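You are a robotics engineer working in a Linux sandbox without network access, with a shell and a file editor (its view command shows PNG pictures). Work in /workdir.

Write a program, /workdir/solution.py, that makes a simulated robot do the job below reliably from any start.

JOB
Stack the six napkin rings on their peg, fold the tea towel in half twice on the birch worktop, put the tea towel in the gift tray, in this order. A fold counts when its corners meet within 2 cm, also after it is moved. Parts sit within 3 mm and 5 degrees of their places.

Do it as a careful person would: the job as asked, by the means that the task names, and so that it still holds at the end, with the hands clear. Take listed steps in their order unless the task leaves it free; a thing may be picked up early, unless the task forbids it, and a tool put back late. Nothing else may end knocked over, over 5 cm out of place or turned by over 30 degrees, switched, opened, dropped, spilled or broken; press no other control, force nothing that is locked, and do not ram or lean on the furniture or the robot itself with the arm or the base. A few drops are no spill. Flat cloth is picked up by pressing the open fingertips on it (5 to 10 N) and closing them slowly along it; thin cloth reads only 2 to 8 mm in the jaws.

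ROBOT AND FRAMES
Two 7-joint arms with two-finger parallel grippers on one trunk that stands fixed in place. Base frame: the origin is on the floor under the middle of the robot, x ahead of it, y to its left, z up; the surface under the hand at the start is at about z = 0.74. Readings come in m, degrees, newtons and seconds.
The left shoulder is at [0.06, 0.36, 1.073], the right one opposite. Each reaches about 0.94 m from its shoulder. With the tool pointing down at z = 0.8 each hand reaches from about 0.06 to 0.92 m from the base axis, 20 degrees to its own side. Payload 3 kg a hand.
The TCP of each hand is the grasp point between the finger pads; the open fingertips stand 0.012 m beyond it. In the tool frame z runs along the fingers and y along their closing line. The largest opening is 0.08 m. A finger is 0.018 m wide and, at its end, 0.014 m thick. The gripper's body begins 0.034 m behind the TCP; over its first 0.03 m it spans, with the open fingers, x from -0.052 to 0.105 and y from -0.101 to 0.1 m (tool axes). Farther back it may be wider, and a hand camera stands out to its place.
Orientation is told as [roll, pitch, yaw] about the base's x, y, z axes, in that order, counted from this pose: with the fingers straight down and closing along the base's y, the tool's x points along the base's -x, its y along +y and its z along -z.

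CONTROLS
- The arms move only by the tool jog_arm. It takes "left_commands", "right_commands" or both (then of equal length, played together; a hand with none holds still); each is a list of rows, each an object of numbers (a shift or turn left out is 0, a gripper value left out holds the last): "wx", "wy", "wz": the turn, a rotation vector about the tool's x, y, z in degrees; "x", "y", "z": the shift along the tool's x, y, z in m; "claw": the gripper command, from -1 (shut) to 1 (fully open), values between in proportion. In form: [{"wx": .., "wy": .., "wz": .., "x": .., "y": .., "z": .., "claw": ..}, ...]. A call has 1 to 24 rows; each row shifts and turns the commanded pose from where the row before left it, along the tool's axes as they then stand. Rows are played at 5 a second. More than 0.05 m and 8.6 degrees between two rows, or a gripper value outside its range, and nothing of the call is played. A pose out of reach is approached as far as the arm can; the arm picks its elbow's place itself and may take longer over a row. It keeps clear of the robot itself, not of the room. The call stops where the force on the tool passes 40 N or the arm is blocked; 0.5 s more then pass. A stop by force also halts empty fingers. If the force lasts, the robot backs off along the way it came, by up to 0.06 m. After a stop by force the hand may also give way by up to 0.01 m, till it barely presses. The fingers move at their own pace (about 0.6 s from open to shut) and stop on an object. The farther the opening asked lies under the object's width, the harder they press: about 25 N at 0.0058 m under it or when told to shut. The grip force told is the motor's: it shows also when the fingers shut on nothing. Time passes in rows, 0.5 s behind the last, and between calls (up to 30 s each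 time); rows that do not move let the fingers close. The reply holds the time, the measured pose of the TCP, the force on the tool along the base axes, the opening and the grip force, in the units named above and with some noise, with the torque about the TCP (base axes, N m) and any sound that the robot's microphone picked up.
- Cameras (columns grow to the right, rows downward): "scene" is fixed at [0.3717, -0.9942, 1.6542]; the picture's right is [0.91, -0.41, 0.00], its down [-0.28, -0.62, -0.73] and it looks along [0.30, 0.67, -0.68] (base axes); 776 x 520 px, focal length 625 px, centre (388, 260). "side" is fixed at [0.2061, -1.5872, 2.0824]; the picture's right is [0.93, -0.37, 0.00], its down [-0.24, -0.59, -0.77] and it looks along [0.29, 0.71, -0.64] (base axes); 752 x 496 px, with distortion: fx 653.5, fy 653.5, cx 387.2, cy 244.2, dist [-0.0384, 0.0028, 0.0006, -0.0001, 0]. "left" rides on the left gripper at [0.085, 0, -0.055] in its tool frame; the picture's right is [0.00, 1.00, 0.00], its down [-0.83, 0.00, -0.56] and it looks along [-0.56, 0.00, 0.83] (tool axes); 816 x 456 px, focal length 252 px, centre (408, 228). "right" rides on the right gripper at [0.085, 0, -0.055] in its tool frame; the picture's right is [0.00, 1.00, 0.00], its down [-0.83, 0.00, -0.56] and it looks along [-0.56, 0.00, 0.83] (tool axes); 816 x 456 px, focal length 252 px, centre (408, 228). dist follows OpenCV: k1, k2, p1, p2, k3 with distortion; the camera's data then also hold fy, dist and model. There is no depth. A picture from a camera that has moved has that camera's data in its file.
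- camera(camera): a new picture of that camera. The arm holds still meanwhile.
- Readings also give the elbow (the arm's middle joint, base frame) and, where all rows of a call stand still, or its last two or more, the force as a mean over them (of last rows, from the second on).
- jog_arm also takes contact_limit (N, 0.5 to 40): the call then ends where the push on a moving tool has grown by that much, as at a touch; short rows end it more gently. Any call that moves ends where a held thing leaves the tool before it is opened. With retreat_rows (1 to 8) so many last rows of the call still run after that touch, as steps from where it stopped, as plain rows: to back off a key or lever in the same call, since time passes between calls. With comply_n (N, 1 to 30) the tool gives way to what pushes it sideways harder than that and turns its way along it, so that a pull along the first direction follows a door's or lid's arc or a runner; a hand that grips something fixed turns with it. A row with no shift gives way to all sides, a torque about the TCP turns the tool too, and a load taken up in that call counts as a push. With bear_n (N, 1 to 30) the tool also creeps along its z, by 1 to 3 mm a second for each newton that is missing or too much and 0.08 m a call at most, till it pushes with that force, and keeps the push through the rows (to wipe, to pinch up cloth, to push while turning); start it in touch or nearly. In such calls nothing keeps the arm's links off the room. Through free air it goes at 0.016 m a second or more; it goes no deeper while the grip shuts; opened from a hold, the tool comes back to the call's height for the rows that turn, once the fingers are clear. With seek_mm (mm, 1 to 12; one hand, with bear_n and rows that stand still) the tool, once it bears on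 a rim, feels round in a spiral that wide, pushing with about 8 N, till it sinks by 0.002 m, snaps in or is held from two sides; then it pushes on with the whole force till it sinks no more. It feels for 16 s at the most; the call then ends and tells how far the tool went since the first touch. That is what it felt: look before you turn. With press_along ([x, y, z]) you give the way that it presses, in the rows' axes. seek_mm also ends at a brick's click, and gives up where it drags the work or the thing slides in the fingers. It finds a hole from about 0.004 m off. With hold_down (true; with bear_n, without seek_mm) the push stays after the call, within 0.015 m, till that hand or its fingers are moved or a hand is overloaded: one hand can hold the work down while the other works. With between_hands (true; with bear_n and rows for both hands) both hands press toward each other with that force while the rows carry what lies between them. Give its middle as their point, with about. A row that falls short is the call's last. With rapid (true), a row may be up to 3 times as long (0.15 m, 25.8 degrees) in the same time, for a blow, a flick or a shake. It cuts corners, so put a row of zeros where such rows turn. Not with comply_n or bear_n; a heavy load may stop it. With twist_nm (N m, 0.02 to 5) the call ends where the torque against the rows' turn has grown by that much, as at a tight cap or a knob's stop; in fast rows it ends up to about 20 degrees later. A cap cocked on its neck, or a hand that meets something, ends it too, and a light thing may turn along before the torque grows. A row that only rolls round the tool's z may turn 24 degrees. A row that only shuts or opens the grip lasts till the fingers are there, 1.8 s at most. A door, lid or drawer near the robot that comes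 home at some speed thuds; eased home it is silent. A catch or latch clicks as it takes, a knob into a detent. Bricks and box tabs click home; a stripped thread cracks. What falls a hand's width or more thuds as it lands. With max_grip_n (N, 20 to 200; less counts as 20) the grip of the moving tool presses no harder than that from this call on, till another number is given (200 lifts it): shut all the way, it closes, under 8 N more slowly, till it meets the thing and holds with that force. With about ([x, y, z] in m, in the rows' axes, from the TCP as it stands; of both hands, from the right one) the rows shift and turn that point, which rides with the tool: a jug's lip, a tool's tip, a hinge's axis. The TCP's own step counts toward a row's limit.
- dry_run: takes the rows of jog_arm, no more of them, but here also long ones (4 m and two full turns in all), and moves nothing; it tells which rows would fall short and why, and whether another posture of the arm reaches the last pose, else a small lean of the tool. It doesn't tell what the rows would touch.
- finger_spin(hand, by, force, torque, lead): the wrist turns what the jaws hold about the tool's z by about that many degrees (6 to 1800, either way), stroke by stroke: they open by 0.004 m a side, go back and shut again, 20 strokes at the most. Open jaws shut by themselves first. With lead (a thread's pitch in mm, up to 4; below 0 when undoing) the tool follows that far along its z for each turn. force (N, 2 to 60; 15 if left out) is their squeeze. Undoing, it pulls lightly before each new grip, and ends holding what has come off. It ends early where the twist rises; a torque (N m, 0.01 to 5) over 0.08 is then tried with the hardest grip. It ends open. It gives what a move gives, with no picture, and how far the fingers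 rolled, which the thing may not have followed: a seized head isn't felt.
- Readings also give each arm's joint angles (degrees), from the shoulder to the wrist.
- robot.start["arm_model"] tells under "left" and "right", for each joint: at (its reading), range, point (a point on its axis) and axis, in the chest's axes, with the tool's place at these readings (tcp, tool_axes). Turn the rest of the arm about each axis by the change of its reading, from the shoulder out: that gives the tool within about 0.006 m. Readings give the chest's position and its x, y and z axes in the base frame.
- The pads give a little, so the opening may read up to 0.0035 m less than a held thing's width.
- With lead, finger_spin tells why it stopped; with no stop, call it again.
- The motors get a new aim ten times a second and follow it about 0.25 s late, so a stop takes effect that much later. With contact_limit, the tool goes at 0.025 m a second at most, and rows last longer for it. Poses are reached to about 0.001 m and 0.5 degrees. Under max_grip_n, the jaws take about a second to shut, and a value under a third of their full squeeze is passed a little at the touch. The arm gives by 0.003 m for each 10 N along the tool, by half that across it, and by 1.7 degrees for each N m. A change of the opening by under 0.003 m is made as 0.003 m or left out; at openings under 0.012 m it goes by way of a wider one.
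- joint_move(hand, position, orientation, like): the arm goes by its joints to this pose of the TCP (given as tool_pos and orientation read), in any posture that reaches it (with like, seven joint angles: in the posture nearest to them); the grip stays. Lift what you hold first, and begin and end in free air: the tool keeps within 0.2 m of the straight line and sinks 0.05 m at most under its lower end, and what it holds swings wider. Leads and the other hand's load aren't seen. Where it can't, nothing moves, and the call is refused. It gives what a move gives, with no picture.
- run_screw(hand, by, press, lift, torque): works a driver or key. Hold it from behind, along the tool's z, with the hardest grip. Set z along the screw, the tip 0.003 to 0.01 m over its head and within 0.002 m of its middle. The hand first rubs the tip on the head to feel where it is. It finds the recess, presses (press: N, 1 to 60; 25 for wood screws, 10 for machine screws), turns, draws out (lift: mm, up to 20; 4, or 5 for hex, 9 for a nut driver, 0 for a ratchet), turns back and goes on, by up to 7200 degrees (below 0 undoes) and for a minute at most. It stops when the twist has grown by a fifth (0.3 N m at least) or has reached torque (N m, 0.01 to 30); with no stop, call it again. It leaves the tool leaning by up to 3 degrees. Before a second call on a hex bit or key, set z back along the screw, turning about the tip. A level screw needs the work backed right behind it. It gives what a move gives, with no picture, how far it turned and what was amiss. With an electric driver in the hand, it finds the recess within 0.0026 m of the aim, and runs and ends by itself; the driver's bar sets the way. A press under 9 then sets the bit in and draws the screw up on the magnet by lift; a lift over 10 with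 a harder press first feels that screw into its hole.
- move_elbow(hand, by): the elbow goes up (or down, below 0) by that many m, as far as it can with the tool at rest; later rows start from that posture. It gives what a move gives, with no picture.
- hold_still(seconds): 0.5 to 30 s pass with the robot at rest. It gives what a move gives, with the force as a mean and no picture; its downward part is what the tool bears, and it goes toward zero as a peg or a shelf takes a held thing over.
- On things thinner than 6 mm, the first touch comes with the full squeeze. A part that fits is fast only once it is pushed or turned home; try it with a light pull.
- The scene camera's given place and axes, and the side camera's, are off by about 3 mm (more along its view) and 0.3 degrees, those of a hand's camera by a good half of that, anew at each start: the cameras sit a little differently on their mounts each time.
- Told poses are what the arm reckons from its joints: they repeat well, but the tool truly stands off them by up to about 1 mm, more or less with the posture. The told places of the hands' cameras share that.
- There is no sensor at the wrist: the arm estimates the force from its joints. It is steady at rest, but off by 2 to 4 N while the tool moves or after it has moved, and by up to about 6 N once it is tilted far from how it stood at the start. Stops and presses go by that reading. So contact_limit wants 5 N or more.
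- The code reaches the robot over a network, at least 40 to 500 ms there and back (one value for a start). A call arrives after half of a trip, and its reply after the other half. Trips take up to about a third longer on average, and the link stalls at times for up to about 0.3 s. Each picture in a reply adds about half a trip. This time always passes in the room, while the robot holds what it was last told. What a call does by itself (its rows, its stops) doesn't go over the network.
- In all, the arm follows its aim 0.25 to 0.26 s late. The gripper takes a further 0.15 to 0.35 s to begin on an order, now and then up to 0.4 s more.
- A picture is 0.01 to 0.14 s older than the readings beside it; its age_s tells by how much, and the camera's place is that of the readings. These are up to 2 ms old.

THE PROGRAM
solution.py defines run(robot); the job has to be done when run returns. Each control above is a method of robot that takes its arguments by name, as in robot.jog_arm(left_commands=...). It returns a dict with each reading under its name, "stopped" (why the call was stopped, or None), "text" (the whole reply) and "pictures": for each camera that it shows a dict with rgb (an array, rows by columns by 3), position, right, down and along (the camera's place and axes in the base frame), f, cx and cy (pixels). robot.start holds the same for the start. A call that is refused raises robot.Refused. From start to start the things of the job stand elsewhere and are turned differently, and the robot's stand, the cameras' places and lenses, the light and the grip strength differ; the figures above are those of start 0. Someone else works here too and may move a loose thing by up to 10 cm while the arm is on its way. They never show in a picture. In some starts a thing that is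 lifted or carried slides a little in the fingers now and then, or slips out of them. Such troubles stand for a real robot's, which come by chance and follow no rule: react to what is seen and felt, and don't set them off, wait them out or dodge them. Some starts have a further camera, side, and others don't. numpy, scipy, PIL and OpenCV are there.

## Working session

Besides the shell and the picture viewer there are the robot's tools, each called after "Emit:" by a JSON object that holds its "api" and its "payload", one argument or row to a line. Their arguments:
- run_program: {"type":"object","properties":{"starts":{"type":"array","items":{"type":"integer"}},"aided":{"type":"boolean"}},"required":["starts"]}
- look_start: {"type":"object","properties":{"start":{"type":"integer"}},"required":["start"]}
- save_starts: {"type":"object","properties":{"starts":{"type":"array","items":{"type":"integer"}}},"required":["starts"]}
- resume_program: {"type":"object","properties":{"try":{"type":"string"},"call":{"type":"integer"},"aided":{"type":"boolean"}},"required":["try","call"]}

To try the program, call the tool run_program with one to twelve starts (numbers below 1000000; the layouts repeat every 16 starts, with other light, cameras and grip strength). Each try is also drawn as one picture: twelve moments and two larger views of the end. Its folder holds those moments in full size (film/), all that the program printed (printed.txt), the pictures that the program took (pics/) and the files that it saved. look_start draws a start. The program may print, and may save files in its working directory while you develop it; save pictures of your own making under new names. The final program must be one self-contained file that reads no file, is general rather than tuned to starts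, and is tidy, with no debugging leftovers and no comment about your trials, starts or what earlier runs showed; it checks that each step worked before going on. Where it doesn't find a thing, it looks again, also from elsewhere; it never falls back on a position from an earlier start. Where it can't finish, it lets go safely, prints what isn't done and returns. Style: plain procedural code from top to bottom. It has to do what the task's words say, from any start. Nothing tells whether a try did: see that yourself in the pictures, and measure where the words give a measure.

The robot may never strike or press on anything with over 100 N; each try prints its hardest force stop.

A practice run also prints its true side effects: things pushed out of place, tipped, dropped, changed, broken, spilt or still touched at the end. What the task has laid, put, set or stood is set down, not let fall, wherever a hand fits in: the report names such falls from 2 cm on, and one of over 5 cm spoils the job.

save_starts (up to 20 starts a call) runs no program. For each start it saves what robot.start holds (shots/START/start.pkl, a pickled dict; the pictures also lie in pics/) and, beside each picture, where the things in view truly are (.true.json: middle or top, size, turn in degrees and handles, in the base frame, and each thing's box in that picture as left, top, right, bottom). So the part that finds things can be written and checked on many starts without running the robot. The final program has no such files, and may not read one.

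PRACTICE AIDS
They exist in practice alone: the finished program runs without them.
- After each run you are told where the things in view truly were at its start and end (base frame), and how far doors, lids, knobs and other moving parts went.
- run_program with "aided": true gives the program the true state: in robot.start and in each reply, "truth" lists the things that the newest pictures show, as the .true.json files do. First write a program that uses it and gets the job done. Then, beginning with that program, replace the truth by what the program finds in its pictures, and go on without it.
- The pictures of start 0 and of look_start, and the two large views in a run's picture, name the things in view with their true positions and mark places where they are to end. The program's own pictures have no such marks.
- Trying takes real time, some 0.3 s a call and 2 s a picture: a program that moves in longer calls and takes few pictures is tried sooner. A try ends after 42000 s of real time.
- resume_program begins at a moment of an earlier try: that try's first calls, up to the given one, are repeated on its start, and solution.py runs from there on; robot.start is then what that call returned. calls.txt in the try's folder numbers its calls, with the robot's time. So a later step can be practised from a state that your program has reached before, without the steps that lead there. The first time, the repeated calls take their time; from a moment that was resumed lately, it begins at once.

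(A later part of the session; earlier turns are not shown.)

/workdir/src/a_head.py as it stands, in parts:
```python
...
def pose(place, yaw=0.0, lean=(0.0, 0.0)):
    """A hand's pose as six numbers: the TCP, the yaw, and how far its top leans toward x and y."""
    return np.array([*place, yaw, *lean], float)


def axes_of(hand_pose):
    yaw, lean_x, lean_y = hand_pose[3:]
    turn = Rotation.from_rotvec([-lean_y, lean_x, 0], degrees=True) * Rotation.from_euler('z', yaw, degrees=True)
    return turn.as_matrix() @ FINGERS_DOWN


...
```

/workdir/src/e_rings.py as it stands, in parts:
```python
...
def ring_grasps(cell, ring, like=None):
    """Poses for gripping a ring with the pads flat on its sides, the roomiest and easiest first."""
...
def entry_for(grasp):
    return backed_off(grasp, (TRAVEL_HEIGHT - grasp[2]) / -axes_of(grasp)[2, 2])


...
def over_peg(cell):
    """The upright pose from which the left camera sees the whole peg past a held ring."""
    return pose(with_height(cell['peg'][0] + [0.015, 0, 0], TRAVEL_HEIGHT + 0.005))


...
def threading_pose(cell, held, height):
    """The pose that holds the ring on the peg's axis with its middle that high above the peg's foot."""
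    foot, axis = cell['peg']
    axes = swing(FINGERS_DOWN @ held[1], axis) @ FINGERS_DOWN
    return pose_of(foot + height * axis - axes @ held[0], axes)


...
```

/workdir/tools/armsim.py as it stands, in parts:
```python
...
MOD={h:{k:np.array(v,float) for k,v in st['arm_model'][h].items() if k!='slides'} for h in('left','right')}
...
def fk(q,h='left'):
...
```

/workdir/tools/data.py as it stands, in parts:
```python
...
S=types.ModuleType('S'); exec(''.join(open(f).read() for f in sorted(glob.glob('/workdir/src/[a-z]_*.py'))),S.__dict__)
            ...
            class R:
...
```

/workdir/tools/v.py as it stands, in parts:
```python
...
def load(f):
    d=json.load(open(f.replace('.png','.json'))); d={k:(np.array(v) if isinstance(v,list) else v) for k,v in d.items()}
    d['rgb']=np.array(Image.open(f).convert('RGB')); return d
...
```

```bash
cd /workdir; ls shots | head -50 | tr '\n' ' '; ls shots/0 shots/0/pics; python3 - <<'E'
import json,glob
print(open(glob.glob('shots/0/pics/*scene*.true.json')[0]).read()[:2500])
E
```

```text
0 1 10 11 12 13 14 15 16 17 18 19 2 20 21 22 23 24 25 26 27 28 29 3 30 31 4 5 6 7 8 9 shots/0:
pics
start.pkl

shots/0/pics:
000_left.json
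000_left.png
000_left.true.json
000_right.json
000_right.png
000_right.true.json
000_scene.json
000_scene.png
000_scene.true.json
000_side.json
000_side.png
000_side.true.json
{"time_s": 0.0, "things": [{"name": "napkin ring", "centre": [0.39, 0.337, 0.757], "size": [0.046, 0.046, 0.018], "yaw": 148.0, "tilt": 24, "foot_top_z": [0.736, 0.778], "box": [156, 180, 176, 199]}, {"name": "napkin ring", "centre": [0.395, 0.437, 0.754], "size": [0.046, 0.046, 0.018], "yaw": 158.0, "tilt": 15, "foot_top_z": [0.738, 0.771], "box": [151, 161, 171, 176]}, {"name": "napkin ring", "centre": [0.504, 0.313, 0.758], "size": [0.046, 0.046, 0.018], "yaw": -130.0, "tilt": 0, "foot_top_z": [0.749, 0.767], "box": [205, 175, 225, 191]}, {"name": "napkin ring", "centre": [0.493, 0.432, 0.758], "size": [0.046, 0.046, 0.018], "yaw": 113.0, "tilt": 1, "foot_top_z": [0.748, 0.767], "box": [191, 151, 210, 167]}, {"name": "napkin ring", "centre": [0.608, 0.268, 0.757], "size": [0.046, 0.046, 0.018], "yaw": 7.0, "tilt": 20, "foot_top_z": [0.74, 0.774], "box": [252, 173, 272, 193]}, {"name": "napkin ring", "centre": [0.564, 0.432, 0.758], "size": [0.046, 0.046, 0.018], "yaw": -92.0, "tilt": 2, "foot_top_z": [0.748, 0.768], "box": [218, 145, 237, 160]}, {"name": "tea towel", "centre": [0.677, 0.07, 0.741], "corners": [[0.465, -0.113, 0.741], [0.792, -0.187, 0.741], [0.897, 0.261, 0.741], [0.569, 0.333, 0.75]], "top_z": 0.753, "own_corners": [[0.897, 0.261, 0.741], [0.569, 0.333, 0.75], [0.465, -0.113, 0.741], [0.792, -0.187, 0.741]], "lies_open": 1.0, "box": [238, 162, 411, 311]}, {"name": "birch worktop", "top": [0.748, -0.01, 0.74], "size": [1.18, 0.78], "yaw": -90.0}, {"name": "gift tray", "top": [0.568, -0.409, 0.744], "size": [0.242, 0.292], "yaw": -91.0}, {"name": "ring board", "centre": [0.553, 0.355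, 0.744], "size": [0.16, 0.32, 0.009], "yaw": -90.0, "tilt": 0, "foot_top_z": [0.74, 0.749], "box": [163, 143, 299, 208]}, {"name": "wooden peg", "centre": [0.67, 0.355, 0.818], "size": [0.076, 0.076, 0.139], "yaw": -90.0, "tilt": 0, "foot_top_z": [0.749, 0.888], "box": [261, 111, 291, 170]}]}
```

```bash
cd /workdir; for s in 800 801 802 803 804 807 811 812 815; do echo == $s; python3 - <<E
import pickle,numpy as np
L=pickle.load(open('runs/026_start$s/log.pkl','rb'))
for n,name,kw,r in L:
    t=r.get('text','')
    for l in t.splitlines():
        if 'leant' in l or 'near the' in l: print(n,l[:60],np.round(r['left_tool_pos'],2),np.round(r['left_orientation']),np.round(r['left_elbow'],3),np.round(r['left_joint angles']))
E
done
```

```text
== 800
104 the left forearm leant on something, up to 41 N [0.44 0.33 0.95] [ 1. -2.  0.] [0.05  0.483 1.375] [ 53. -28. -53. 157. -35.  44.  29.]
105 the left forearm leant on something, up to 36 N [0.44 0.34 0.95] [ 1. -2. -0.] [0.047 0.472 1.38 ] [ 49. -27. -49. 158. -32.  43.  27.]
106 the left forearm leant on something, up to 34 N [0.42 0.34 0.96] [ 1.  0. -0.] [0.029 0.472 1.378] [ 44. -29. -45. 159. -29.  47.  24.]
== 801
43 the left forearm leant on something, up to 56 N [0.57 0.39 0.96] [ -3.  -3. -80.] [0.158 0.428 1.377] [ 103.  -12. -106.  132.  -11.   48.  -76.]
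44 the left forearm leant on something, up to 14 N [0.38 0.38 1.  ] [-0.  8.  0.] [0.009 0.13  1.299] [ 119.   53. -124.  156.   40.   75.  -38.]
== 802
43 the left forearm leant on something, up to 54 N [0.5  0.39 0.88] [ -9.   5. -10.] [0.159 0.415 1.379] [ 111.   -9. -117.  145.   -1.   38.  -15.]
50 the left forearm leant on something, up to 106 N [0.5  0.39 0.88] [-10.   4. -10.] [0.157 0.415 1.38 ] [ 109.   -9. -116.  145.    1.   38.  -17.]
131 the left forearm leant on something, up to 31 N [0.36 0.37 0.79] [-3.  7. 10.] [0.163 0.429 1.375] [ 113.  -10. -124.  167.  -22.   15.   20.]
132 the left forearm leant on something, up to 54 N [0.36 0.37 0.79] [-3.  7. 10.] [0.167 0.423 1.375] [ 118.  -10. -129.  167.  -20.   14.   19.]
172 the left forearm leant on something, up to 39 N [0.53 0.3  0.98] [ 0. -0.  0.] [0.117 0.432 1.386] [ 73. -16. -66. 140. -20.  48.  22.]
173 the left forearm leant on something, up to 56 N [0.52 0.3  0.99] [ 1. -0. -0.] [0.113 0.423 1.389] [ 69. -14. -61. 140. -18.  49.  21.]
== 803
148 the left forearm leant on something, up to 31 N [0.47 0.41 0.95] [-4. -0. -0.] [0.061 0.468 1.381] [ 49. -22. -60. 151. -23.  43.   8.]
149 the left forearm leant on something, up to 28 N [0.44 0.4  0.96] [-3.  2. -1.] [0.028 0.481 1.375] [ 44. -28. -52. 154. -26.  50.  12.]
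150 the left forearm leant on something, up to 34 N [0.43 0.4  0.97] [-2.  3. -1.] [0.025 0.47  1.379] [ 40. -27. -48. 154. -24.  50.  11.]
== 804
233 the left forearm leant on something, up to 192 N [0.47 0.16 1.08] [ 0. -0. -0.] [0.23  0.57  1.256] [-67.  61. 113. 130. -54.  87.  67.]
234 the left forearm leant on something, up to 42 N [0.46 0.16 1.08] [ 0. -0. -0.] [0.209 0.566 1.278] [-71.  56. 115. 132. -50.  84.  65.]
== 807
43 the left forearm leant on something, up to 46 N [0.58 0.37 0.97] [ -3.  -2. -62.] [0.158 0.418 1.379] [ 106.  -11. -107.  131.   -9.   48.  -57.]
== 811
122 the left forearm leant on something, up to 17 N [0.39 0.39 0.79] [ -2.  -9. -80.] [0.185 0.429 1.367] [ 129.  -13. -140.  166.    9.    6. -100.]
123 the left forearm leant on something, up to 46 N [0.39 0.38 0.78] [ -1.  -9. -80.] [0.19  0.425 1.365] [ 133.  -13. -141.  166.    8.    5.  -97.]
132 the left forearm leant on something, up to 23 N [0.39 0.39 0.8 ] [ -1.  -9. -80.] [0.16  0.428 1.376] [ 111.  -10. -123.  167.    3.   10.  -95.]
133 the left forearm leant on something, up to 49 N [0.39 0.39 0.8 ] [ -1.  -9. -80.] [0.165 0.426 1.375] [ 115.  -10. -126.  167.    1.    8.  -92.]
== 812
== 815
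90 the left forearm leant on something, up to 15 N [0.43 0.38 0.79] [  0.  -9. -80.] [0.2   0.429 1.36 ] [ 136.  -15. -144.  160.    3.    7.  -92.]
91 the left forearm leant on something, up to 37 N [0.43 0.37 0.79] [  0.  -9. -80.] [0.205 0.425 1.358] [ 139.  -16. -145.  160.    2.    6.  -90.]
178 stopped in row 1 (left hand): the arm was blocked (arm near  [0.67 0.03 0.92] [55. -0.  0.] [0.311 0.152 1.086] [ 32.  75.  32.  30. -70. 119.  41.]
```

```bash
cd /workdir; python3 - <<'E'
import json,glob,numpy as np,pickle
out={}
for s in range(16):
    T={}
    rings=[]
    for f in glob.glob(f'shots/{s}/pics/*.true.json'):
        for t in json.load(open(f))['things']:
            if t['name']=='napkin ring':
                if all(np.linalg.norm(np.array(t['centre'])-r['centre'])>.005 for r in rings): rings.append(t)
            else: T[t['name']]=t
    w=T['birch worktop']; wall=w['top'][1]+w['size'][0]/2; near=w['top'][0]-w['size'][1]/2
    out[s]=dict(wall=wall,near=near,peg=T['wooden peg']['centre'],rings=[(r['centre'],r['tilt']) for r in rings],board=T['ring board'],tray=T['gift tray'],towel=T['tea towel'])
    print(s,'wall %.2f near %.3f'%(wall,near),'peg',T['wooden peg']['centre'][:2],'towel',T['tea towel']['centre'][:2],'tray',T['gift tray']['top'][:2],'rings',[(round(r['centre'][0]*100),round(r['centre'][1]*100),r['tilt']) for r in rings])
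pickle.dump(out,open('tools/layouts.pkl','wb'))
E
```

```text
0 wall 0.58 near 0.358 peg [0.67, 0.355] towel [0.677, 0.07] tray [0.568, -0.409] rings [(39, 34, 24), (40, 44, 15), (50, 31, 0), (49, 43, 1), (61, 27, 20), (56, 43, 2)]
1 wall 0.53 near 0.258 peg [0.57, 0.305] towel [0.688, 0.034] tray [0.48, -0.49] rings [(29, 27, 23), (31, 39, 18), (44, 26, 0), (40, 35, 0), (51, 22, 20), (57, 39, 19)]
2 wall 0.53 near 0.258 peg [0.57, 0.303] towel [0.603, 0.044] tray [0.512, -0.494] rings [(29, 26, 25), (48, 21, 16), (41, 22, 24), (36, 36, 0), (55, 21, 15), (48, 36, 0)]
3 wall 0.58 near 0.358 peg [0.636, 0.339] towel [0.707, 0.111] tray [0.612, -0.445] rings [(43, 31, 0), (41, 43, 1), (50, 31, 0), (50, 40, 0), (58, 33, 3), (62, 44, 23)]
4 wall 0.63 near 0.308 peg [0.619, 0.398] towel [0.645, 0.144] tray [0.581, -0.399] rings [(36, 38, 1), (38, 46, 0), (45, 39, 0), (45, 47, 0), (52, 31, 14), (39, 31, 14)]
5 wall 0.58 near 0.258 peg [0.57, 0.355] towel [0.587, 0.049] tray [0.46, -0.387] rings [(33, 31, 0), (31, 42, 1), (40, 31, 0), (56, 27, 19), (47, 35, 0), (51, 45, 16)]Traceback (most recent call last):
  File "<stdin>", line 13, in <module>
KeyError: 'top'
```

```bash
cd /workdir; python3 - <<'E'
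import json,glob,numpy as np,pickle
out={}
for s in range(16):
    T={}
    rings=[]
    for f in glob.glob(f'shots/{s}/pics/*.true.json'):
        for t in json.load(open(f))['things']:
            if t['name']=='napkin ring':
                if all(np.linalg.norm(np.array(t['centre'])-r['centre'])>.005 for r in rings): rings.append(t)
            else: T[t['name']]=t
    w=T['birch worktop']; wall=w['top'][1]+w['size'][0]/2; near=w['top'][0]-w['size'][1]/2
    tr=T['gift tray']
    out[s]=dict(wall=wall,near=near,peg=T['wooden peg']['centre'],rings=[(r['centre'],r['tilt']) for r in rings],board=T['ring board'],tray=tr,towel=T['tea towel'])
    if s>5: print(s,'wall %.2f near %.3f'%(wall,near),'peg',T['wooden peg']['centre'][:2],'towel',T['tea towel']['centre'][:2],'tray',(tr.get('top') or tr.get('centre'))[:2],tr['yaw'],'rings',[(round(r['centre'][0]*100),round(r['centre'][1]*100),r['tilt']) for r in rings])
pickle.dump(out,open('tools/layouts.pkl','wb'))
E
```

```text
6 wall 0.68 near 0.258 peg [0.57, 0.455] towel [0.563, 0.186] tray [0.474, -0.325] -83.0 rings [(33, 39, 0), (30, 48, 0), (40, 41, 0), (37, 52, 0), (52, 37, 18), (46, 53, 1)]
7 wall 0.53 near 0.308 peg [0.614, 0.282] towel [0.646, 0.064] tray [0.504, -0.473] -101.0 rings [(36, 25, 0), (35, 37, 1), (45, 26, 0), (45, 35, 0), (58, 22, 20), (60, 39, 20)]
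8 wall 0.68 near 0.258 peg [0.554, 0.444] towel [0.604, 0.188] tray [0.483, -0.333] -81.0 rings [(31, 41, 0), (29, 50, 25), (42, 41, 0), (40, 54, 17), (51, 37, 21), (48, 50, 0)]
9 wall 0.58 near 0.358 peg [0.67, 0.355] towel [0.65, 0.077] tray [0.538, -0.428] -99.0 rings [(66, 45, 15), (38, 43, 14), (41, 36, 0), (54, 35, 0), (41, 27, 19), (51, 27, 16)]
10 wall 0.68 near 0.258 peg [0.57, 0.455] towel [0.664, 0.173] tray [0.5, -0.344] -96.0 rings [(30, 42, 0), (28, 53, 14), (40, 39, 0), (40, 50, 0), (47, 36, 15), (48, 53, 0)]
11 wall 0.53 near 0.358 peg [0.664, 0.285] towel [0.705, 0.051] tray [0.559, -0.47] -84.0 rings [(39, 25, 24), (39, 39, 14), (50, 22, 21), (45, 36, 0), (60, 22, 19), (62, 39, 18)]Traceback (most recent call last):
  File "<stdin>", line 13, in <module>
KeyError: 'wooden peg'
```

```bash
cd /workdir; python3 - <<'E'
import json,glob,numpy as np,pickle
out={}
for s in range(16):
    T={}
    rings=[]
    for f in glob.glob(f'shots/{s}/pics/*.true.json')+glob.glob(f'shots/{s+16}/pics/*.true.json'):
        for t in json.load(open(f))['things']:
            if t['name']=='napkin ring':
                if all(np.linalg.norm(np.array(t['centre'])-r['centre'])>.02 for r in rings): rings.append(t)
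            else: T[t['name']]=t
    w=T['birch worktop']; wall=w['top'][1]+w['size'][0]/2; near=w['top'][0]-w['size'][1]/2
    tr=T['gift tray']
    if 'wooden peg' not in T: print('no peg',s); T['wooden peg']={'centre':list(np.array(T['ring board']['centre'])+[.117,0,.07])}
    out[s]=dict(wall=wall,near=near,peg=T['wooden peg']['centre'],rings=[(r['centre'],r['tilt']) for r in rings],board=T['ring board'],tray=tr,towel=T['tea towel'])
    if s>11: print(s,'wall %.2f near %.3f'%(wall,near),'peg',T['wooden peg']['centre'][:2],'towel',T['tea towel']['centre'][:2],'tray',(tr.get('top') or tr.get('centre'))[:2],tr['yaw'],'rings',[(round(r['centre'][0]*100),round(r['centre'][1]*100),r['tilt']) for r in rings])
pickle.dump(out,open('tools/layouts.pkl','wb'))
E
grep -h "grasp" runs/026_start80[0-3]/dbg.txt | head -40 | cut -c1-170
```

```text
12 wall 0.68 near 0.308 peg [0.647, 0.46] towel [0.687, 0.198] tray [0.518, -0.337] -98.0 rings [(36, 42, 1), (35, 53, 20), (45, 41, 0), (43, 55, 17), (53, 41, 0), (56, 55, 15)]
13 wall 0.58 near 0.358 peg [0.67, 0.355] towel [0.646, 0.073] tray [0.535, -0.429] -84.0 rings [(43, 31, 0), (43, 40, 0), (52, 28, 2), (50, 43, 1), (61, 27, 18), (58, 40, 0)]
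14 wall 0.53 near 0.358 peg [0.67, 0.305] towel [0.667, 0.009] tray [0.567, -0.487] -85.0 rings [(38, 27, 16), (43, 35, 0), (47, 22, 18), (50, 35, 0), (58, 26, 3), (58, 35, 0)]
15 wall 0.53 near 0.308 peg [0.615, 0.294] towel [0.635, 0.043] tray [0.481, -0.413] -92.0 rings [(33, 23, 13), (41, 23, 1), (49, 27, 3), (43, 37, 1), (60, 21, 17), (52, 40, 16)]
[38 t=67] grasp [0.565 0.431 0.759] tilt 8 q0.94 err [1.0, -0.6, 0.8] true tilt 2 -> [ 0.565  0.432  0.765 -0.     3.629  6.631]
[41 t=74] grasp [0.565 0.432 0.758] tilt 7 q0.93 err [1.4, 0.1, -0.4] true tilt 2 -> [ 0.566  0.433  0.764 -0.     3.277  5.843]
[54 t=95] grasp [0.505 0.312 0.759] tilt 8 q0.91 err [0.5, -0.8, 1.1] true tilt 0 -> [  0.505   0.312   0.765 -10.      7.546  -1.826]
[57 t=98] grasp [0.505 0.313 0.758] tilt 6 q0.91 err [0.8, -0.3, 0.4] true tilt 0 -> [ 0.505  0.313  0.764 -0.     3.256  4.516]
[70 t=121] grasp [0.595 0.199 0.756] tilt 9 q0.89 err [-1.3, 0.6, 6.0] true tilt 0 -> [ 0.595  0.199  0.761 50.     6.012  6.704]
[73 t=125] grasp [0.596 0.197 0.752] tilt 4 q0.79 err [0.2, -0.7, 2.0] true tilt 0 -> [ 0.596  0.198  0.76  50.     1.165  3.336]
[86 t=146] grasp [0.493 0.432 0.759] tilt 8 q0.97 err [0.3, 0.2, 1.3] true tilt 1 -> [ 0.494  0.433  0.765 70.     2.712  7.734]
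[89 t=151] grasp [0.493 0.432 0.759] tilt 7 q0.91 err [0.1, 0.4, 1.0] true tilt 1 -> [ 0.494  0.433  0.764 60.     4.431  5.012]
[102 t=174] grasp [0.389 0.336 0.757] tilt 32 q0.98 err [-1.0, -0.6, 0.3] true tilt 24 -> [ 0.389  0.336  0.767  0.348 -2.242 -1.306]
[41 t=66] grasp [0.57  0.394 0.758] tilt 25 q0.96 err [-0.2, 1.5, 1.7] true tilt 19 -> [   0.57     0.394    0.766 -100.357    2.902    4.715]
[47 t=77] grasp [0.57  0.394 0.757] tilt 25 q0.95 err [-0.1, 1.7, 1.3] true tilt 19 -> [   0.57     0.394    0.766 -100.408    3.141    4.383]
[50 t=85] grasp [0.57  0.393 0.757] tilt 27 q0.86 err [0.1, 1.5, 1.0] true tilt 19 -> [  0.57    0.394   0.765 -99.654  -0.793   6.889]
[63 t=104] grasp [0.511 0.219 0.757] tilt 25 q0.96 err [0.4, -0.3, 1.4] true tilt 20 -> [  0.511   0.215   0.765 -80.      0.17  -24.903]
[66 t=108] grasp [0.511 0.219 0.757] tilt 25 q0.94 err [-0.1, -0.2, 1.3] true tilt 20 -> [  0.51    0.216   0.764 -90.     -2.976 -25.085]
[79 t=128] grasp [0.438 0.258 0.759] tilt 10 q0.95 err [0.3, 0.6, 0.7] true tilt 0 -> [ 0.438  0.257  0.764 70.    -2.57  -9.318]
[82 t=132] grasp [0.438 0.258 0.759] tilt 1 q0.89 err [-0.5, 0.6, 1.2] true tilt 0 -> [ 0.438  0.258  0.765 70.     0.52   0.135]
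[95 t=150] grasp [0.404 0.348 0.761] tilt 8 q0.94 err [0.4, 0.9, 2.5] true tilt 0 -> [  0.404   0.349   0.766 -60.     -2.94    7.078]
[98 t=153] grasp [0.405 0.346 0.758] tilt 3 q0.75 err [0.8, -0.6, -0.1] true tilt 0 -> [  0.405   0.346   0.763 -50.      3.13   -1.206]
[100 t=156] grasp [0.405 0.347 0.758] tilt 3 q0.83 err [0.8, -0.3, -0.2] true tilt 0 -> [  0.405   0.347   0.763 -50.      2.856   1.032]
[113 t=176] grasp [0.308 0.392 0.757] tilt 28 q0.99 err [0.8, 1.8, 2.3] true tilt 18 -> [  0.308   0.389   0.762 -80.      4.867 -27.794]
[116 t=181] grasp [0.307 0.391 0.755] tilt 7 q0.85 err [0.2, 1.3, 0.2] true tilt 18 -> [  0.309   0.389   0.764 -50.253  12.304 -12.962]
[118 t=184] grasp [0.308 0.391 0.757] tilt 18 q0.91 err [0.6, 1.4, 1.7] true tilt 18 -> [  0.31    0.39    0.767 -40.861  15.069  -9.281]
[131 t=203] grasp [0.288 0.271 0.757] tilt 29 q0.98 err [-0.9, -0.2, -0.3] true tilt 23 -> [ 0.291  0.271  0.767 -0.726 16.429  1.636]
[134 t=206] grasp [0.288 0.272 0.759] tilt 18 q0.91 err [-1.2, 0.5, 2.2] true tilt 23 -> [ 0.291  0.272  0.769 -0.34  16.733  1.021]
[41 t=68] grasp [0.484 0.363 0.759] tilt 10 q0.91 err [0.5, 0.3, 0.9] true tilt 0 -> [  0.485   0.365   0.767 -10.      5.802   8.629]
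[48 t=80] grasp [0.484 0.363 0.759] tilt 11 q0.92 err [0.5, -0.1, 0.8] true tilt 0 -> [  0.485   0.364   0.767 -10.      5.473   9.056]
[55 t=91] grasp [0.484 0.363 0.76 ] tilt 8 q0.91 err [-0.1, 0.0, 2.1] true tilt 0 -> [ 0.484  0.363  0.766 -9.841  2.966  3.183]
[58 t=97] grasp [0.484 0.363 0.759] tilt 5 q0.88 err [0.1, -0.1, 0.9] true tilt 0 -> [  0.485   0.363   0.764 -10.      4.476   2.544]
[71 t=115] grasp [0.411 0.209 0.755] tilt 16 q0.94 err [-0.4, -0.4, 1.5] true tilt 14 -> [   0.41     0.207    0.761 -100.      -2.637  -15.62 ]
[74 t=120] grasp [0.411 0.209 0.755] tilt 16 q0.90 err [0.2, -0.1, 0.8] true tilt 14 -> [   0.411    0.207    0.762 -100.      -4.312  -15.877]
[87 t=141] grasp [0.555 0.1   0.754] tilt 5 q0.90 err [-1.6, 2.4, 3.6] true tilt 0 -> [ 0.556  0.1    0.76  -0.     4.41  -1.048]
[90 t=144] grasp [0.557 0.099 0.752] tilt 2 q0.79 err [-0.4, 0.7, 1.6] true tilt 0 -> [ 0.557  0.099  0.76   0.     1.776 -1.385]
[103 t=163] grasp [0.495 0.099 0.753] tilt 3 q0.83 err [-0.7, -0.1, 2.7] true tilt 0 -> [ 0.495  0.098  0.762  0.     0.797 -3.176]
[111 t=173] grasp [0.496 0.099 0.752] tilt 3 q0.84 err [-0.4, -0.2, 1.9] true tilt 0 -> [ 0.496  0.098  0.761 -0.     0.335 -2.933]
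[114 t=179] grasp [0.496 0.098 0.751] tilt 2 q0.80 err [-0.1, -0.8, 1.1] true tilt 0 -> [ 0.496  0.098  0.76   0.     1.261 -1.005]
[127 t=198] grasp [0.359 0.365 0.758] tilt 28 q1.00 err [0.7, -0.1, -0.5] true tilt 0 -> [ 0.359  0.365  0.767 10.631  2.363 -1.964]
[130 t=202] grasp [0.359 0.365 0.758] tilt 4 q0.93 err [0.8, -0.2, -0.0] true tilt 0 -> [0.359 0.365 0.764 9.844 6.336 4.733]
[137 t=211] grasp [0.36  0.365 0.758] tilt 15 q0.95 err [1.5, -0.3, -0.0] true tilt 0 -> [ 0.36   0.366  0.763 60.     8.34  12.783]
[140 t=218] grasp [0.359 0.365 0.76 ] tilt 5 q0.81 err [0.5, 0.1, 1.5] true tilt 0 -> [ 0.359  0.365  0.765 50.     4.919  1.414]
[142 t=222] grasp [0.359 0.365 0.758] tilt 2 q0.83 err [0.5, -0.1, -0.2] true tilt 0 -> [ 0.359  0.365  0.764 50.058  5.103  4.034]
```

```bash
cd /workdir; cat > tools/post.py <<'E'
import sys; sys.path.insert(0,'/workdir/tools')
from data import *
from armsim import fk,MOD
from scipy.spatial.transform import Rotation as R
from scipy.optimize import least_squares
LAY=pickle.load(open('/workdir/tools/layouts.pkl','rb'))
def step_to(q,p,h='left'):
    A1=S.axes_of(p)
    for _ in range(1):
        t,A,P,J,X=fk(q,h); D=A1@A.T
        e=np.r_[p[:3]-t,.5*np.array([D[2,1]-D[1,2],D[0,2]-D[2,0],D[1,0]-D[0,1]])]
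        q=q+np.degrees(J.T@np.linalg.solve(J@J.T+1e-5*np.eye(6),e))
    return q,P,X
def go(q,a,path,h='left'):
    """returns q, list of (q,P,X)"""
    out=[]
    for b in path:
        n=int(max(np.linalg.norm((b-a)[:3])/.012,np.linalg.norm((b-a)[3:])/3))+2
        for p in list(np.linspace(a,b,n)[1:])+[b]:
            q,P,X=step_to(q,p,h); out.append((q,P,X))
        a=b
    return q,out
def solve(p,ey,q0,h='left'):
    def f(q):
        t,A,P,J,X=fk(q,h); return [*(t-p[:3]),*R.from_matrix(A.T@S.axes_of(p)).as_rotvec(),P[3][1]-ey]
    return least_squares(f,q0).x
RANGE=MOD['left']['range']
def stats(out):
    Q=np.array([o[0] for o in out]); E=np.array([o[1][3] for o in out])
    return E[:,1].max(),E[:,1].min(),np.minimum(Q-RANGE[:,0],RANGE[:,1]-Q).min(0)
def scenarios(rng,k=2):
    for s,L in LAY.items():
        for rep in range(k):
            rings=[]
            for c,t in L['rings'][:6]:
                a=rng.uniform(0,2*np.pi); t=np.radians(abs(t+rng.normal()*6))
                rings.append((np.array(c)+np.r_[rng.normal(size=2)*.01,0],np.array([np.sin(t)*np.cos(a),np.sin(t)*np.sin(a),np.cos(t)]),1))
            cell={'peg':(np.r_[L['peg'][:2],S.BOARD_TOP],S.UP),'rings':rings,'stacked':0,'edges':[L['near'],L['wall']-.008]}
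            while cell['rings']:
                ring=min(cell['rings'],key=lambda one:np.linalg.norm(one[0]-cell['peg'][0]))
                g=S.ring_grasps(cell,ring)[0]
                held=((ring[0]-g[:3])@S.axes_of(g)*[1,0,1],ring[1]@S.axes_of(g))
                yield s,L['wall'],g,S.over_peg(cell),S.threading_pose(cell,held,.175),S.threading_pose(cell,held,.1)
                cell['rings']=[r for r in cell['rings'] if r is not ring]; cell['stacked']+=1
if __name__=='__main__':
    SC=list(scenarios(np.random.default_rng(0))); pickle.dump(SC,open('/tmp/sc.pkl','wb')); print(len(SC))
E
time python3 tools/post.py
cat > /tmp/p2.py <<'E'
import sys; sys.path.insert(0,'/workdir/tools')
from post import *
SC=pickle.load(open('/tmp/sc.pkl','rb'))
for hub in (S.pose((.55,.3,.96)),S.pose((.66,.3,1.0))):
  for ey in (.35,.3,.25,.2,.15,.1):
    q0=solve(hub,ey,[60,30,-60,120,30,60,-10] if ey<.33 else [5,10,0,120,0,50,5])
    res=[]
    for s,wall,g,op,t1,t2 in SC:
        q,out=go(q0,hub,[S.entry_for(g),g,S.entry_for(g),op,t1,t2,t1,op-S.pose((.06,0,0))])
        hi,lo,lim=stats(out); res.append((wall-hi,lo,*lim,out[-1][1][3][1]))
    res=np.array(res)
    print(hub[:3],ey,np.round(q0),'clear pct',np.round(np.percentile(res[:,0],[0,2,10,50]),3),'miny',np.round(res[:,1].min(),2),'lim',np.round(res[:,2:9].min(0)),'n<3',(res[:,2:9]<3).sum(0),'end',np.round(np.percentile(res[:,9],[0,50,100]),2))
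E
time python3 /tmp/p2.py
```

```text
192
[0.55 0.3  0.96] 0.35 [  4.  -0.   3. 137.   0.  43.   7.] clear pct [0.079 0.14  0.163 0.201] miny 0.21 lim [103.  54.  87.  -5.   6.  12. -41.] n<3 [ 0  0  0 13  0  0 11] end [0.33 0.36 0.39]
[0.55 0.3  0.96] 0.3 [ 97.   9. -90. 136.  13.  44.  -3.] clear pct [-0.048  0.026  0.063  0.156] miny 0.09 lim [-97.  27. -92. -13. -36. -57. -58.] n<3 [14  0 20 23  1  2  1] end [0.15 0.33 0.58]
[0.55 0.3  0.96] 0.25 [ 96.  19. -90. 136.  26.  47. -12.] clear pct [0.02  0.053 0.094 0.207] miny 0.08 lim [-37.  32. -22. -12.  45.  -2.  42.] n<3 [ 7  0 12 20  0  1  0] end [0.17 0.28 0.61]
[0.55 0.3  0.96] 0.2 [ 96.  29. -90. 135.  38.  52. -20.] clear pct [-0.045  0.062  0.155  0.307] miny 0.06 lim [-524. -515. -133.  -99. -305. -370. -148.] n<3 [ 6  2  8 13  4  2  3] end [0.09 0.23 0.57]
[0.55 0.3  0.96] 0.15 [ 95.  41. -92. 133.  49.  60. -27.] clear pct [0.075 0.141 0.312 0.376] miny 0.04 lim [-45.  21. -66.   1.   7. -38. -35.] n<3 [2 0 2 3 0 1 1] end [0.15 0.18 0.36]
[0.55 0.3  0.96] 0.1 [ 94.  55. -94. 132.  60.  70. -34.] clear pct [0.183 0.331 0.38  0.423] miny 0.03 lim [15. 12. 38. -2. 32. 26. 51.] n<3 [0 0 0 1 0 0 0] end [0.1  0.13 0.4 ]
[0.66 0.3  1.  ] 0.35 [  1.  14.   5. 112.  -1.  55.   7.] clear pct [0.089 0.145 0.162 0.198] miny 0.27 lim [110.  54.  93.  -1.   5.  12. -42.] n<3 [ 0  0  0 13  0  0 10] end [0.34 0.36 0.38]
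[0.66 0.3  1.  ] 0.3 [ 39.  16. -36. 112.  12.  56.  -2.] clear pct [0.028 0.048 0.08  0.172] miny 0.14 lim [ 21.  47.   3.  -0.  31.  -8. -33.] n<3 [ 0  0  0 10  0  1  3] end [0.14 0.33 0.48]
[0.66 0.3  1.  ] 0.25 [ 60.  24. -59. 111.  25.  59. -11.] clear pct [-0.057 -0.001  0.022  0.12 ] miny 0.1 lim [-130. -175. -114.   -8. -393.  -90. -303.] n<3 [20  1 18 21  1  1  2] end [0.18 0.34 0.56]
[0.66 0.3  1.  ] 0.2 [ 69.  35. -72. 110.  38.  64. -19.] clear pct [-0.08   0.054  0.169  0.307] miny 0.06 lim [-103.   26. -129.   -7.  -21.  -55.    3.] n<3 [ 4  0  7 14  1  2  0] end [0.12 0.24 0.53]
[0.66 0.3  1.  ] 0.15 [ 73.  49. -82. 108.  51.  73. -26.] clear pct [0.105 0.249 0.353 0.404] miny 0.04 lim [13. 17.  3. -1. 31. 25. 50.] n<3 [0 0 1 1 0 0 0] end [0.12 0.15 0.38]
[0.66 0.3  1.  ] 0.1 [ 73.  71. -95. 106.  71.  90. -34.] clear pct [0.359 0.388 0.422 0.457] miny 0.03 lim [19. -2. 49.  9. 31. 68. 43.] n<3 [0 9 0 0 0 0 0] end [0.05 0.08 0.13]
real	0m25.304s
user	0m25.266s
sys	0m0.088s

real	0m49.814s
user	0m49.938s
sys	0m0.040s
```

```bash
cd /workdir; cat > /tmp/p3.py <<'E'
import sys; sys.path.insert(0,'/workdir/tools')
from post import *
SC=pickle.load(open('/tmp/sc.pkl','rb'))
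hub=S.pose((.55,.3,.96))
q0=solve(hub,.35,[5,10,0,120,0,50,5])
for s,wall,g,op,t1,t2 in SC:
    q,out=go(q0,hub,[S.entry_for(g),g,S.entry_for(g),op,t1,t2,t1,op-S.pose((.06,0,0))])
    hi,lo,lim=stats(out)
    if wall-hi<.155 or lim.min()<2: print(s,np.round(g,2),'clear %.3f'%(wall-hi),np.round(lim).astype(int),'t',np.round(t1[3:]))
E
python3 /tmp/p3.py; python3 - <<'E'
import pickle,glob,numpy as np
mx=[]
for f in sorted(glob.glob('/workdir/runs/0[12]*/log.pkl')):
    for n,name,kw,r in pickle.load(open(f,'rb')):
        if 'left_joint angles' in r: mx.append(r['left_joint angles'])
mx=np.array(mx); print(mx.min(0),mx.max(0))
E
```

```text
1 [  0.57   0.4    0.76 -90.    -3.82   4.33] clear 0.153 [156  70 160  32 147  47  99] t [-0.  0.  0.]
1 [  0.42   0.34   0.76 -30.    -5.79   3.96] clear 0.140 [142  71 147   5  90  31 112] t [-0. -0. -0.]
1 [  0.51   0.23   0.77   3.87 -13.22 -18.34] clear 0.165 [133  74 129  19   6  28 -41] t [  0. -40.   0.]
1 [  0.58   0.4    0.77 -90.    14.49  -1.72] clear 0.146 [157  67 160  32 158  63 112] t [ 0.  0. -0.]
1 [ 0.31  0.41  0.77 -0.   22.41 -7.44] clear 0.153 [160  84 159  10 143  60 107] t [ 0.  0. -0.]
2 [  0.4    0.22   0.76  19.99 -12.1   -4.23] clear 0.079 [103  58  87  -5  62  14  -4] t [-0.  5.  0.]
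2 [  0.36   0.38   0.76 -20.14   2.62   0.7 ] clear 0.149 [154  68 152   2 149  34 112] t [ 0. 10. -0.]
4 [  0.52   0.33   0.76  80.02  -2.49 -17.09] clear 0.247 [154  74 154  31 114  55 -12] t [0. 5. 0.]
5 [  0.55   0.28   0.76  90.     0.31 -14.53] clear 0.217 [152  71 157  32 131  59 -12] t [ 0.  0. -0.]
7 [ 0.37  0.24  0.76 50.   -3.91 -5.11] clear 0.170 [148  68 127   5  87  44 -16] t [-0. -0. -0.]
8 [  0.5    0.37   0.76  80.    -2.03 -18.8 ] clear 0.298 [157  76 153  26 107  55 -15] t [-0.  0.  0.]
10 [  0.39   0.49   0.76  80.    -2.3  -11.04] clear 0.221 [126  70 151   4  76  42 -16] t [-0.  0.  0.]
10 [  0.28   0.53   0.76 -20.34   1.94   7.62] clear 0.261 [144  64 117   1 104  46 103] t [-0.  5.  0.]
11 [  0.4    0.39   0.76 -79.92  -1.32   4.72] clear 0.128 [142  61 138   6  99  39  71] t [-0. 20.  0.]
11 [  0.45   0.36   0.76 -40.    -6.82   5.95] clear 0.144 [146  71 146   9  90  37 104] t [-0.  0.  0.]
11 [  0.38   0.37   0.76 -40.02   0.48   0.15] clear 0.148 [152  69 153   5 153  32 112] t [-0.  5.  0.]
12 [  0.42   0.55   0.76  60.    -8.7  -17.51] clear 0.185 [116  72 149   3  54  43 -12] t [-0. -0. -0.]
14 [  0.43   0.35   0.76 -10.    -8.04   2.42] clear 0.135 [141  70 136   4  93  23 113] t [-0.  0.  0.]
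14 [  0.47   0.22   0.76  40.   -12.01 -10.75] clear 0.163 [156  70 138  17  86  52  -9] t [-0.  0.  0.]
15 [  0.51   0.41   0.76 100.13  -3.56   3.64] clear 0.144 [155  75 157  24 146  40  33] t [-0. -5. -0.]
15 [ 0.43  0.39  0.76 80.   -0.74 -8.58] clear 0.138 [148  77 152  13 109  42  -4] t [-0.  0.  0.]
[-155.3  -84.5 -158.1    6.  -137.9   -4.3 -150.1] [153.6  98.5 148.5 173.8  91.1 131.9 119.1]
```

```bash
cd /workdir; ls -lt exp old | head -50; for f in exp/*.py; do echo "--- $f"; grep -E "^def |^#|^CFG|^VAR" $f | cut -c1-170 | head -12; done | head -120
```

```text
old:
total 12
-rw-r--r-- 1 agent agent 9497 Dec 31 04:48 f_towel_v1.py

exp:
total 124
-rw-r--r-- 1 agent agent 3612 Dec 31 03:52 x9.py
-rw-r--r-- 1 agent agent 5246 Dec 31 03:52 k2.py
-rw-r--r-- 1 agent agent 6043 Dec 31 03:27 x8.py
-rw-r--r-- 1 agent agent 2182 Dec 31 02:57 x7.py
-rw-r--r-- 1 agent agent 6308 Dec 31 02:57 k.py
-rw-r--r-- 1 agent agent 6356 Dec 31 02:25 x6.py
-rw-r--r-- 1 agent agent 3573 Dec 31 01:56 x5.py
-rw-r--r-- 1 agent agent  401 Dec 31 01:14 x4.py
-rw-r--r-- 1 agent agent 2640 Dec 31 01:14 h.py
-rw-r--r-- 1 agent agent  570 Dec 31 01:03 x3.py
-rw-r--r-- 1 agent agent 1095 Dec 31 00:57 x2.py
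-rw-r--r-- 1 agent agent  497 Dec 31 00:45 x1.py
-rw-r--r-- 1 agent agent  767 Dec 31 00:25 e13.py
-rw-r--r-- 1 agent agent 1144 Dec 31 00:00 e12.py
-rw-r--r-- 1 agent agent  972 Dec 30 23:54 e11.py
-rw-r--r-- 1 agent agent  526 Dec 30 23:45 e10.py
-rw-r--r-- 1 agent agent  956 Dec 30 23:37 e9.py
-rw-r--r-- 1 agent agent  926 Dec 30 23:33 e8.py
-rw-r--r-- 1 agent agent 5290 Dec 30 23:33 base.py
-rw-r--r-- 1 agent agent  804 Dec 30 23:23 e7.py
-rw-r--r-- 1 agent agent 1361 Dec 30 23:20 e6.py
-rw-r--r-- 1 agent agent 1386 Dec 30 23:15 e5.py
-rw-r--r-- 1 agent agent  993 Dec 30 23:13 e4.py
-rw-r--r-- 1 agent agent 2002 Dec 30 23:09 e3.py
-rw-r--r-- 1 agent agent  771 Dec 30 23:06 e2.py
-rw-r--r-- 1 agent agent 1332 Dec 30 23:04 e1.py
--- exp/base.py
def ori(roll=0,pitch=0,yaw=0):
def note(r):
def pose(h):
def rows_to(p,R,p1,R1,step=0.04,ang=7.0,n=None,claw=None):
def jog(robot,h,rows,**kw):
def go(robot,h,p1,R1=None,step=0.04,ang=7.0,claw=None,**kw):
def show(tag,h):
def things(name):
def snap(robot,c):
def towel():
def tw(robot,tag=''):
def cl(w): return w/0.04-1
--- exp/e1.py
def run(robot):
--- exp/e10.py
def run(robot):
--- exp/e11.py
def run(robot):
--- exp/e12.py
def run(robot):
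--- exp/e13.py
def run(robot):
--- exp/e2.py
def run(robot):
--- exp/e3.py
def run(robot):
--- exp/e4.py
def run(robot):
--- exp/e5.py
def run(robot):
--- exp/e6.py
def line(P,step):
def run(robot):
--- exp/e7.py
def run(robot):
--- exp/e8.py
def run(robot):
--- exp/e9.py
def run(robot):
--- exp/h.py
# ---- experiment helpers on top of the real sources
def new_cell(robot):
def snap(cell, cam='scene'): cell['robot'].camera(camera=cam)
def tw(cell, tag='', cam='scene'):
def frame(C):
def show(cell, tag):
def go(exp):
def stage(cell, tag):
def trace():
def known(cell):
--- exp/k.py
def rel(cell, tag, heading, cam='scene'):
def pairs(cell, tag):
def flat(cell):
def fold1(cell, towel, off=-.001, w=.04, half=.138, lean=0):
def plough(cell, starts, way, width, steps, report):
def fold2(cell, towel, force=10, hl=.025, hr=.027, w=.08, off=0.0, hold=None, A=0):
def transfer(cell, packet, rear, w, anchor):
--- exp/k2.py
def fold1(cell, towel, off=-.001, w=.04, half=.138, lean=0):
def fold2(cell, towel, offl=0, offr=0, hr=.027, force=10, hl=.025, w=.08):
def anchored(cell, place, d, w, force, closing=True):
def transfer2(cell, packet, side, g, w, anchor, lift=.80):
--- exp/x1.py
def exp(cell):
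--- exp/x2.py
def jm(cell, hand, p, like):
def exp(cell):
--- exp/x3.py
def exp(cell):
--- exp/x4.py
def exp(cell):
--- exp/x5.py
def upto_half(cell):
def corners_now(cell):
def close_rows(w, step): return [{'claw': claw_for(g)} for g in np.arange(w - step, 0.011, -step)] + [{'claw': -1.0}, {}]
def test_pinch(cell, cfg, undo):
CFG = [(.045, 7, .006, 'both', .025, .027), (.045, 10, .006, 'both', .025, .027), (.045, 12, .006, 'both', .025, .027),
def exp(cell):
--- exp/x6.py
def rel(cell, tag, heading, cam='scene'):
def pairs(cell, tag):
def flat(cell):
def fold1(cell, towel, off, w, half, lay, iron):
def fold2(cell, towel, force, hl, hr, spread):
def transfer(cell, packet, rear, w, anchor):
def exp(cell):
--- exp/x7.py
def exp(cell):
--- exp/x8.py
def fold1(cell, towel, off=-.001, w=.04, half=.138, lean=0):
def fold2(cell, towel, offl=0, offr=0, hr=.027, force=10, hl=.025, w=.08):
def anchored(cell, place, d, w, force, closing=True):
def transfer2(cell, packet, side, g, w, anchor, lift=.80):
def exp(cell):
--- exp/x9.py
def corners_txt(cell, tag, heading):
def one_fold(cell, middle, angle, end, A, length, w, force):
def long_fold(cell, towel, w, off, half=.15):
def exp(cell):
```

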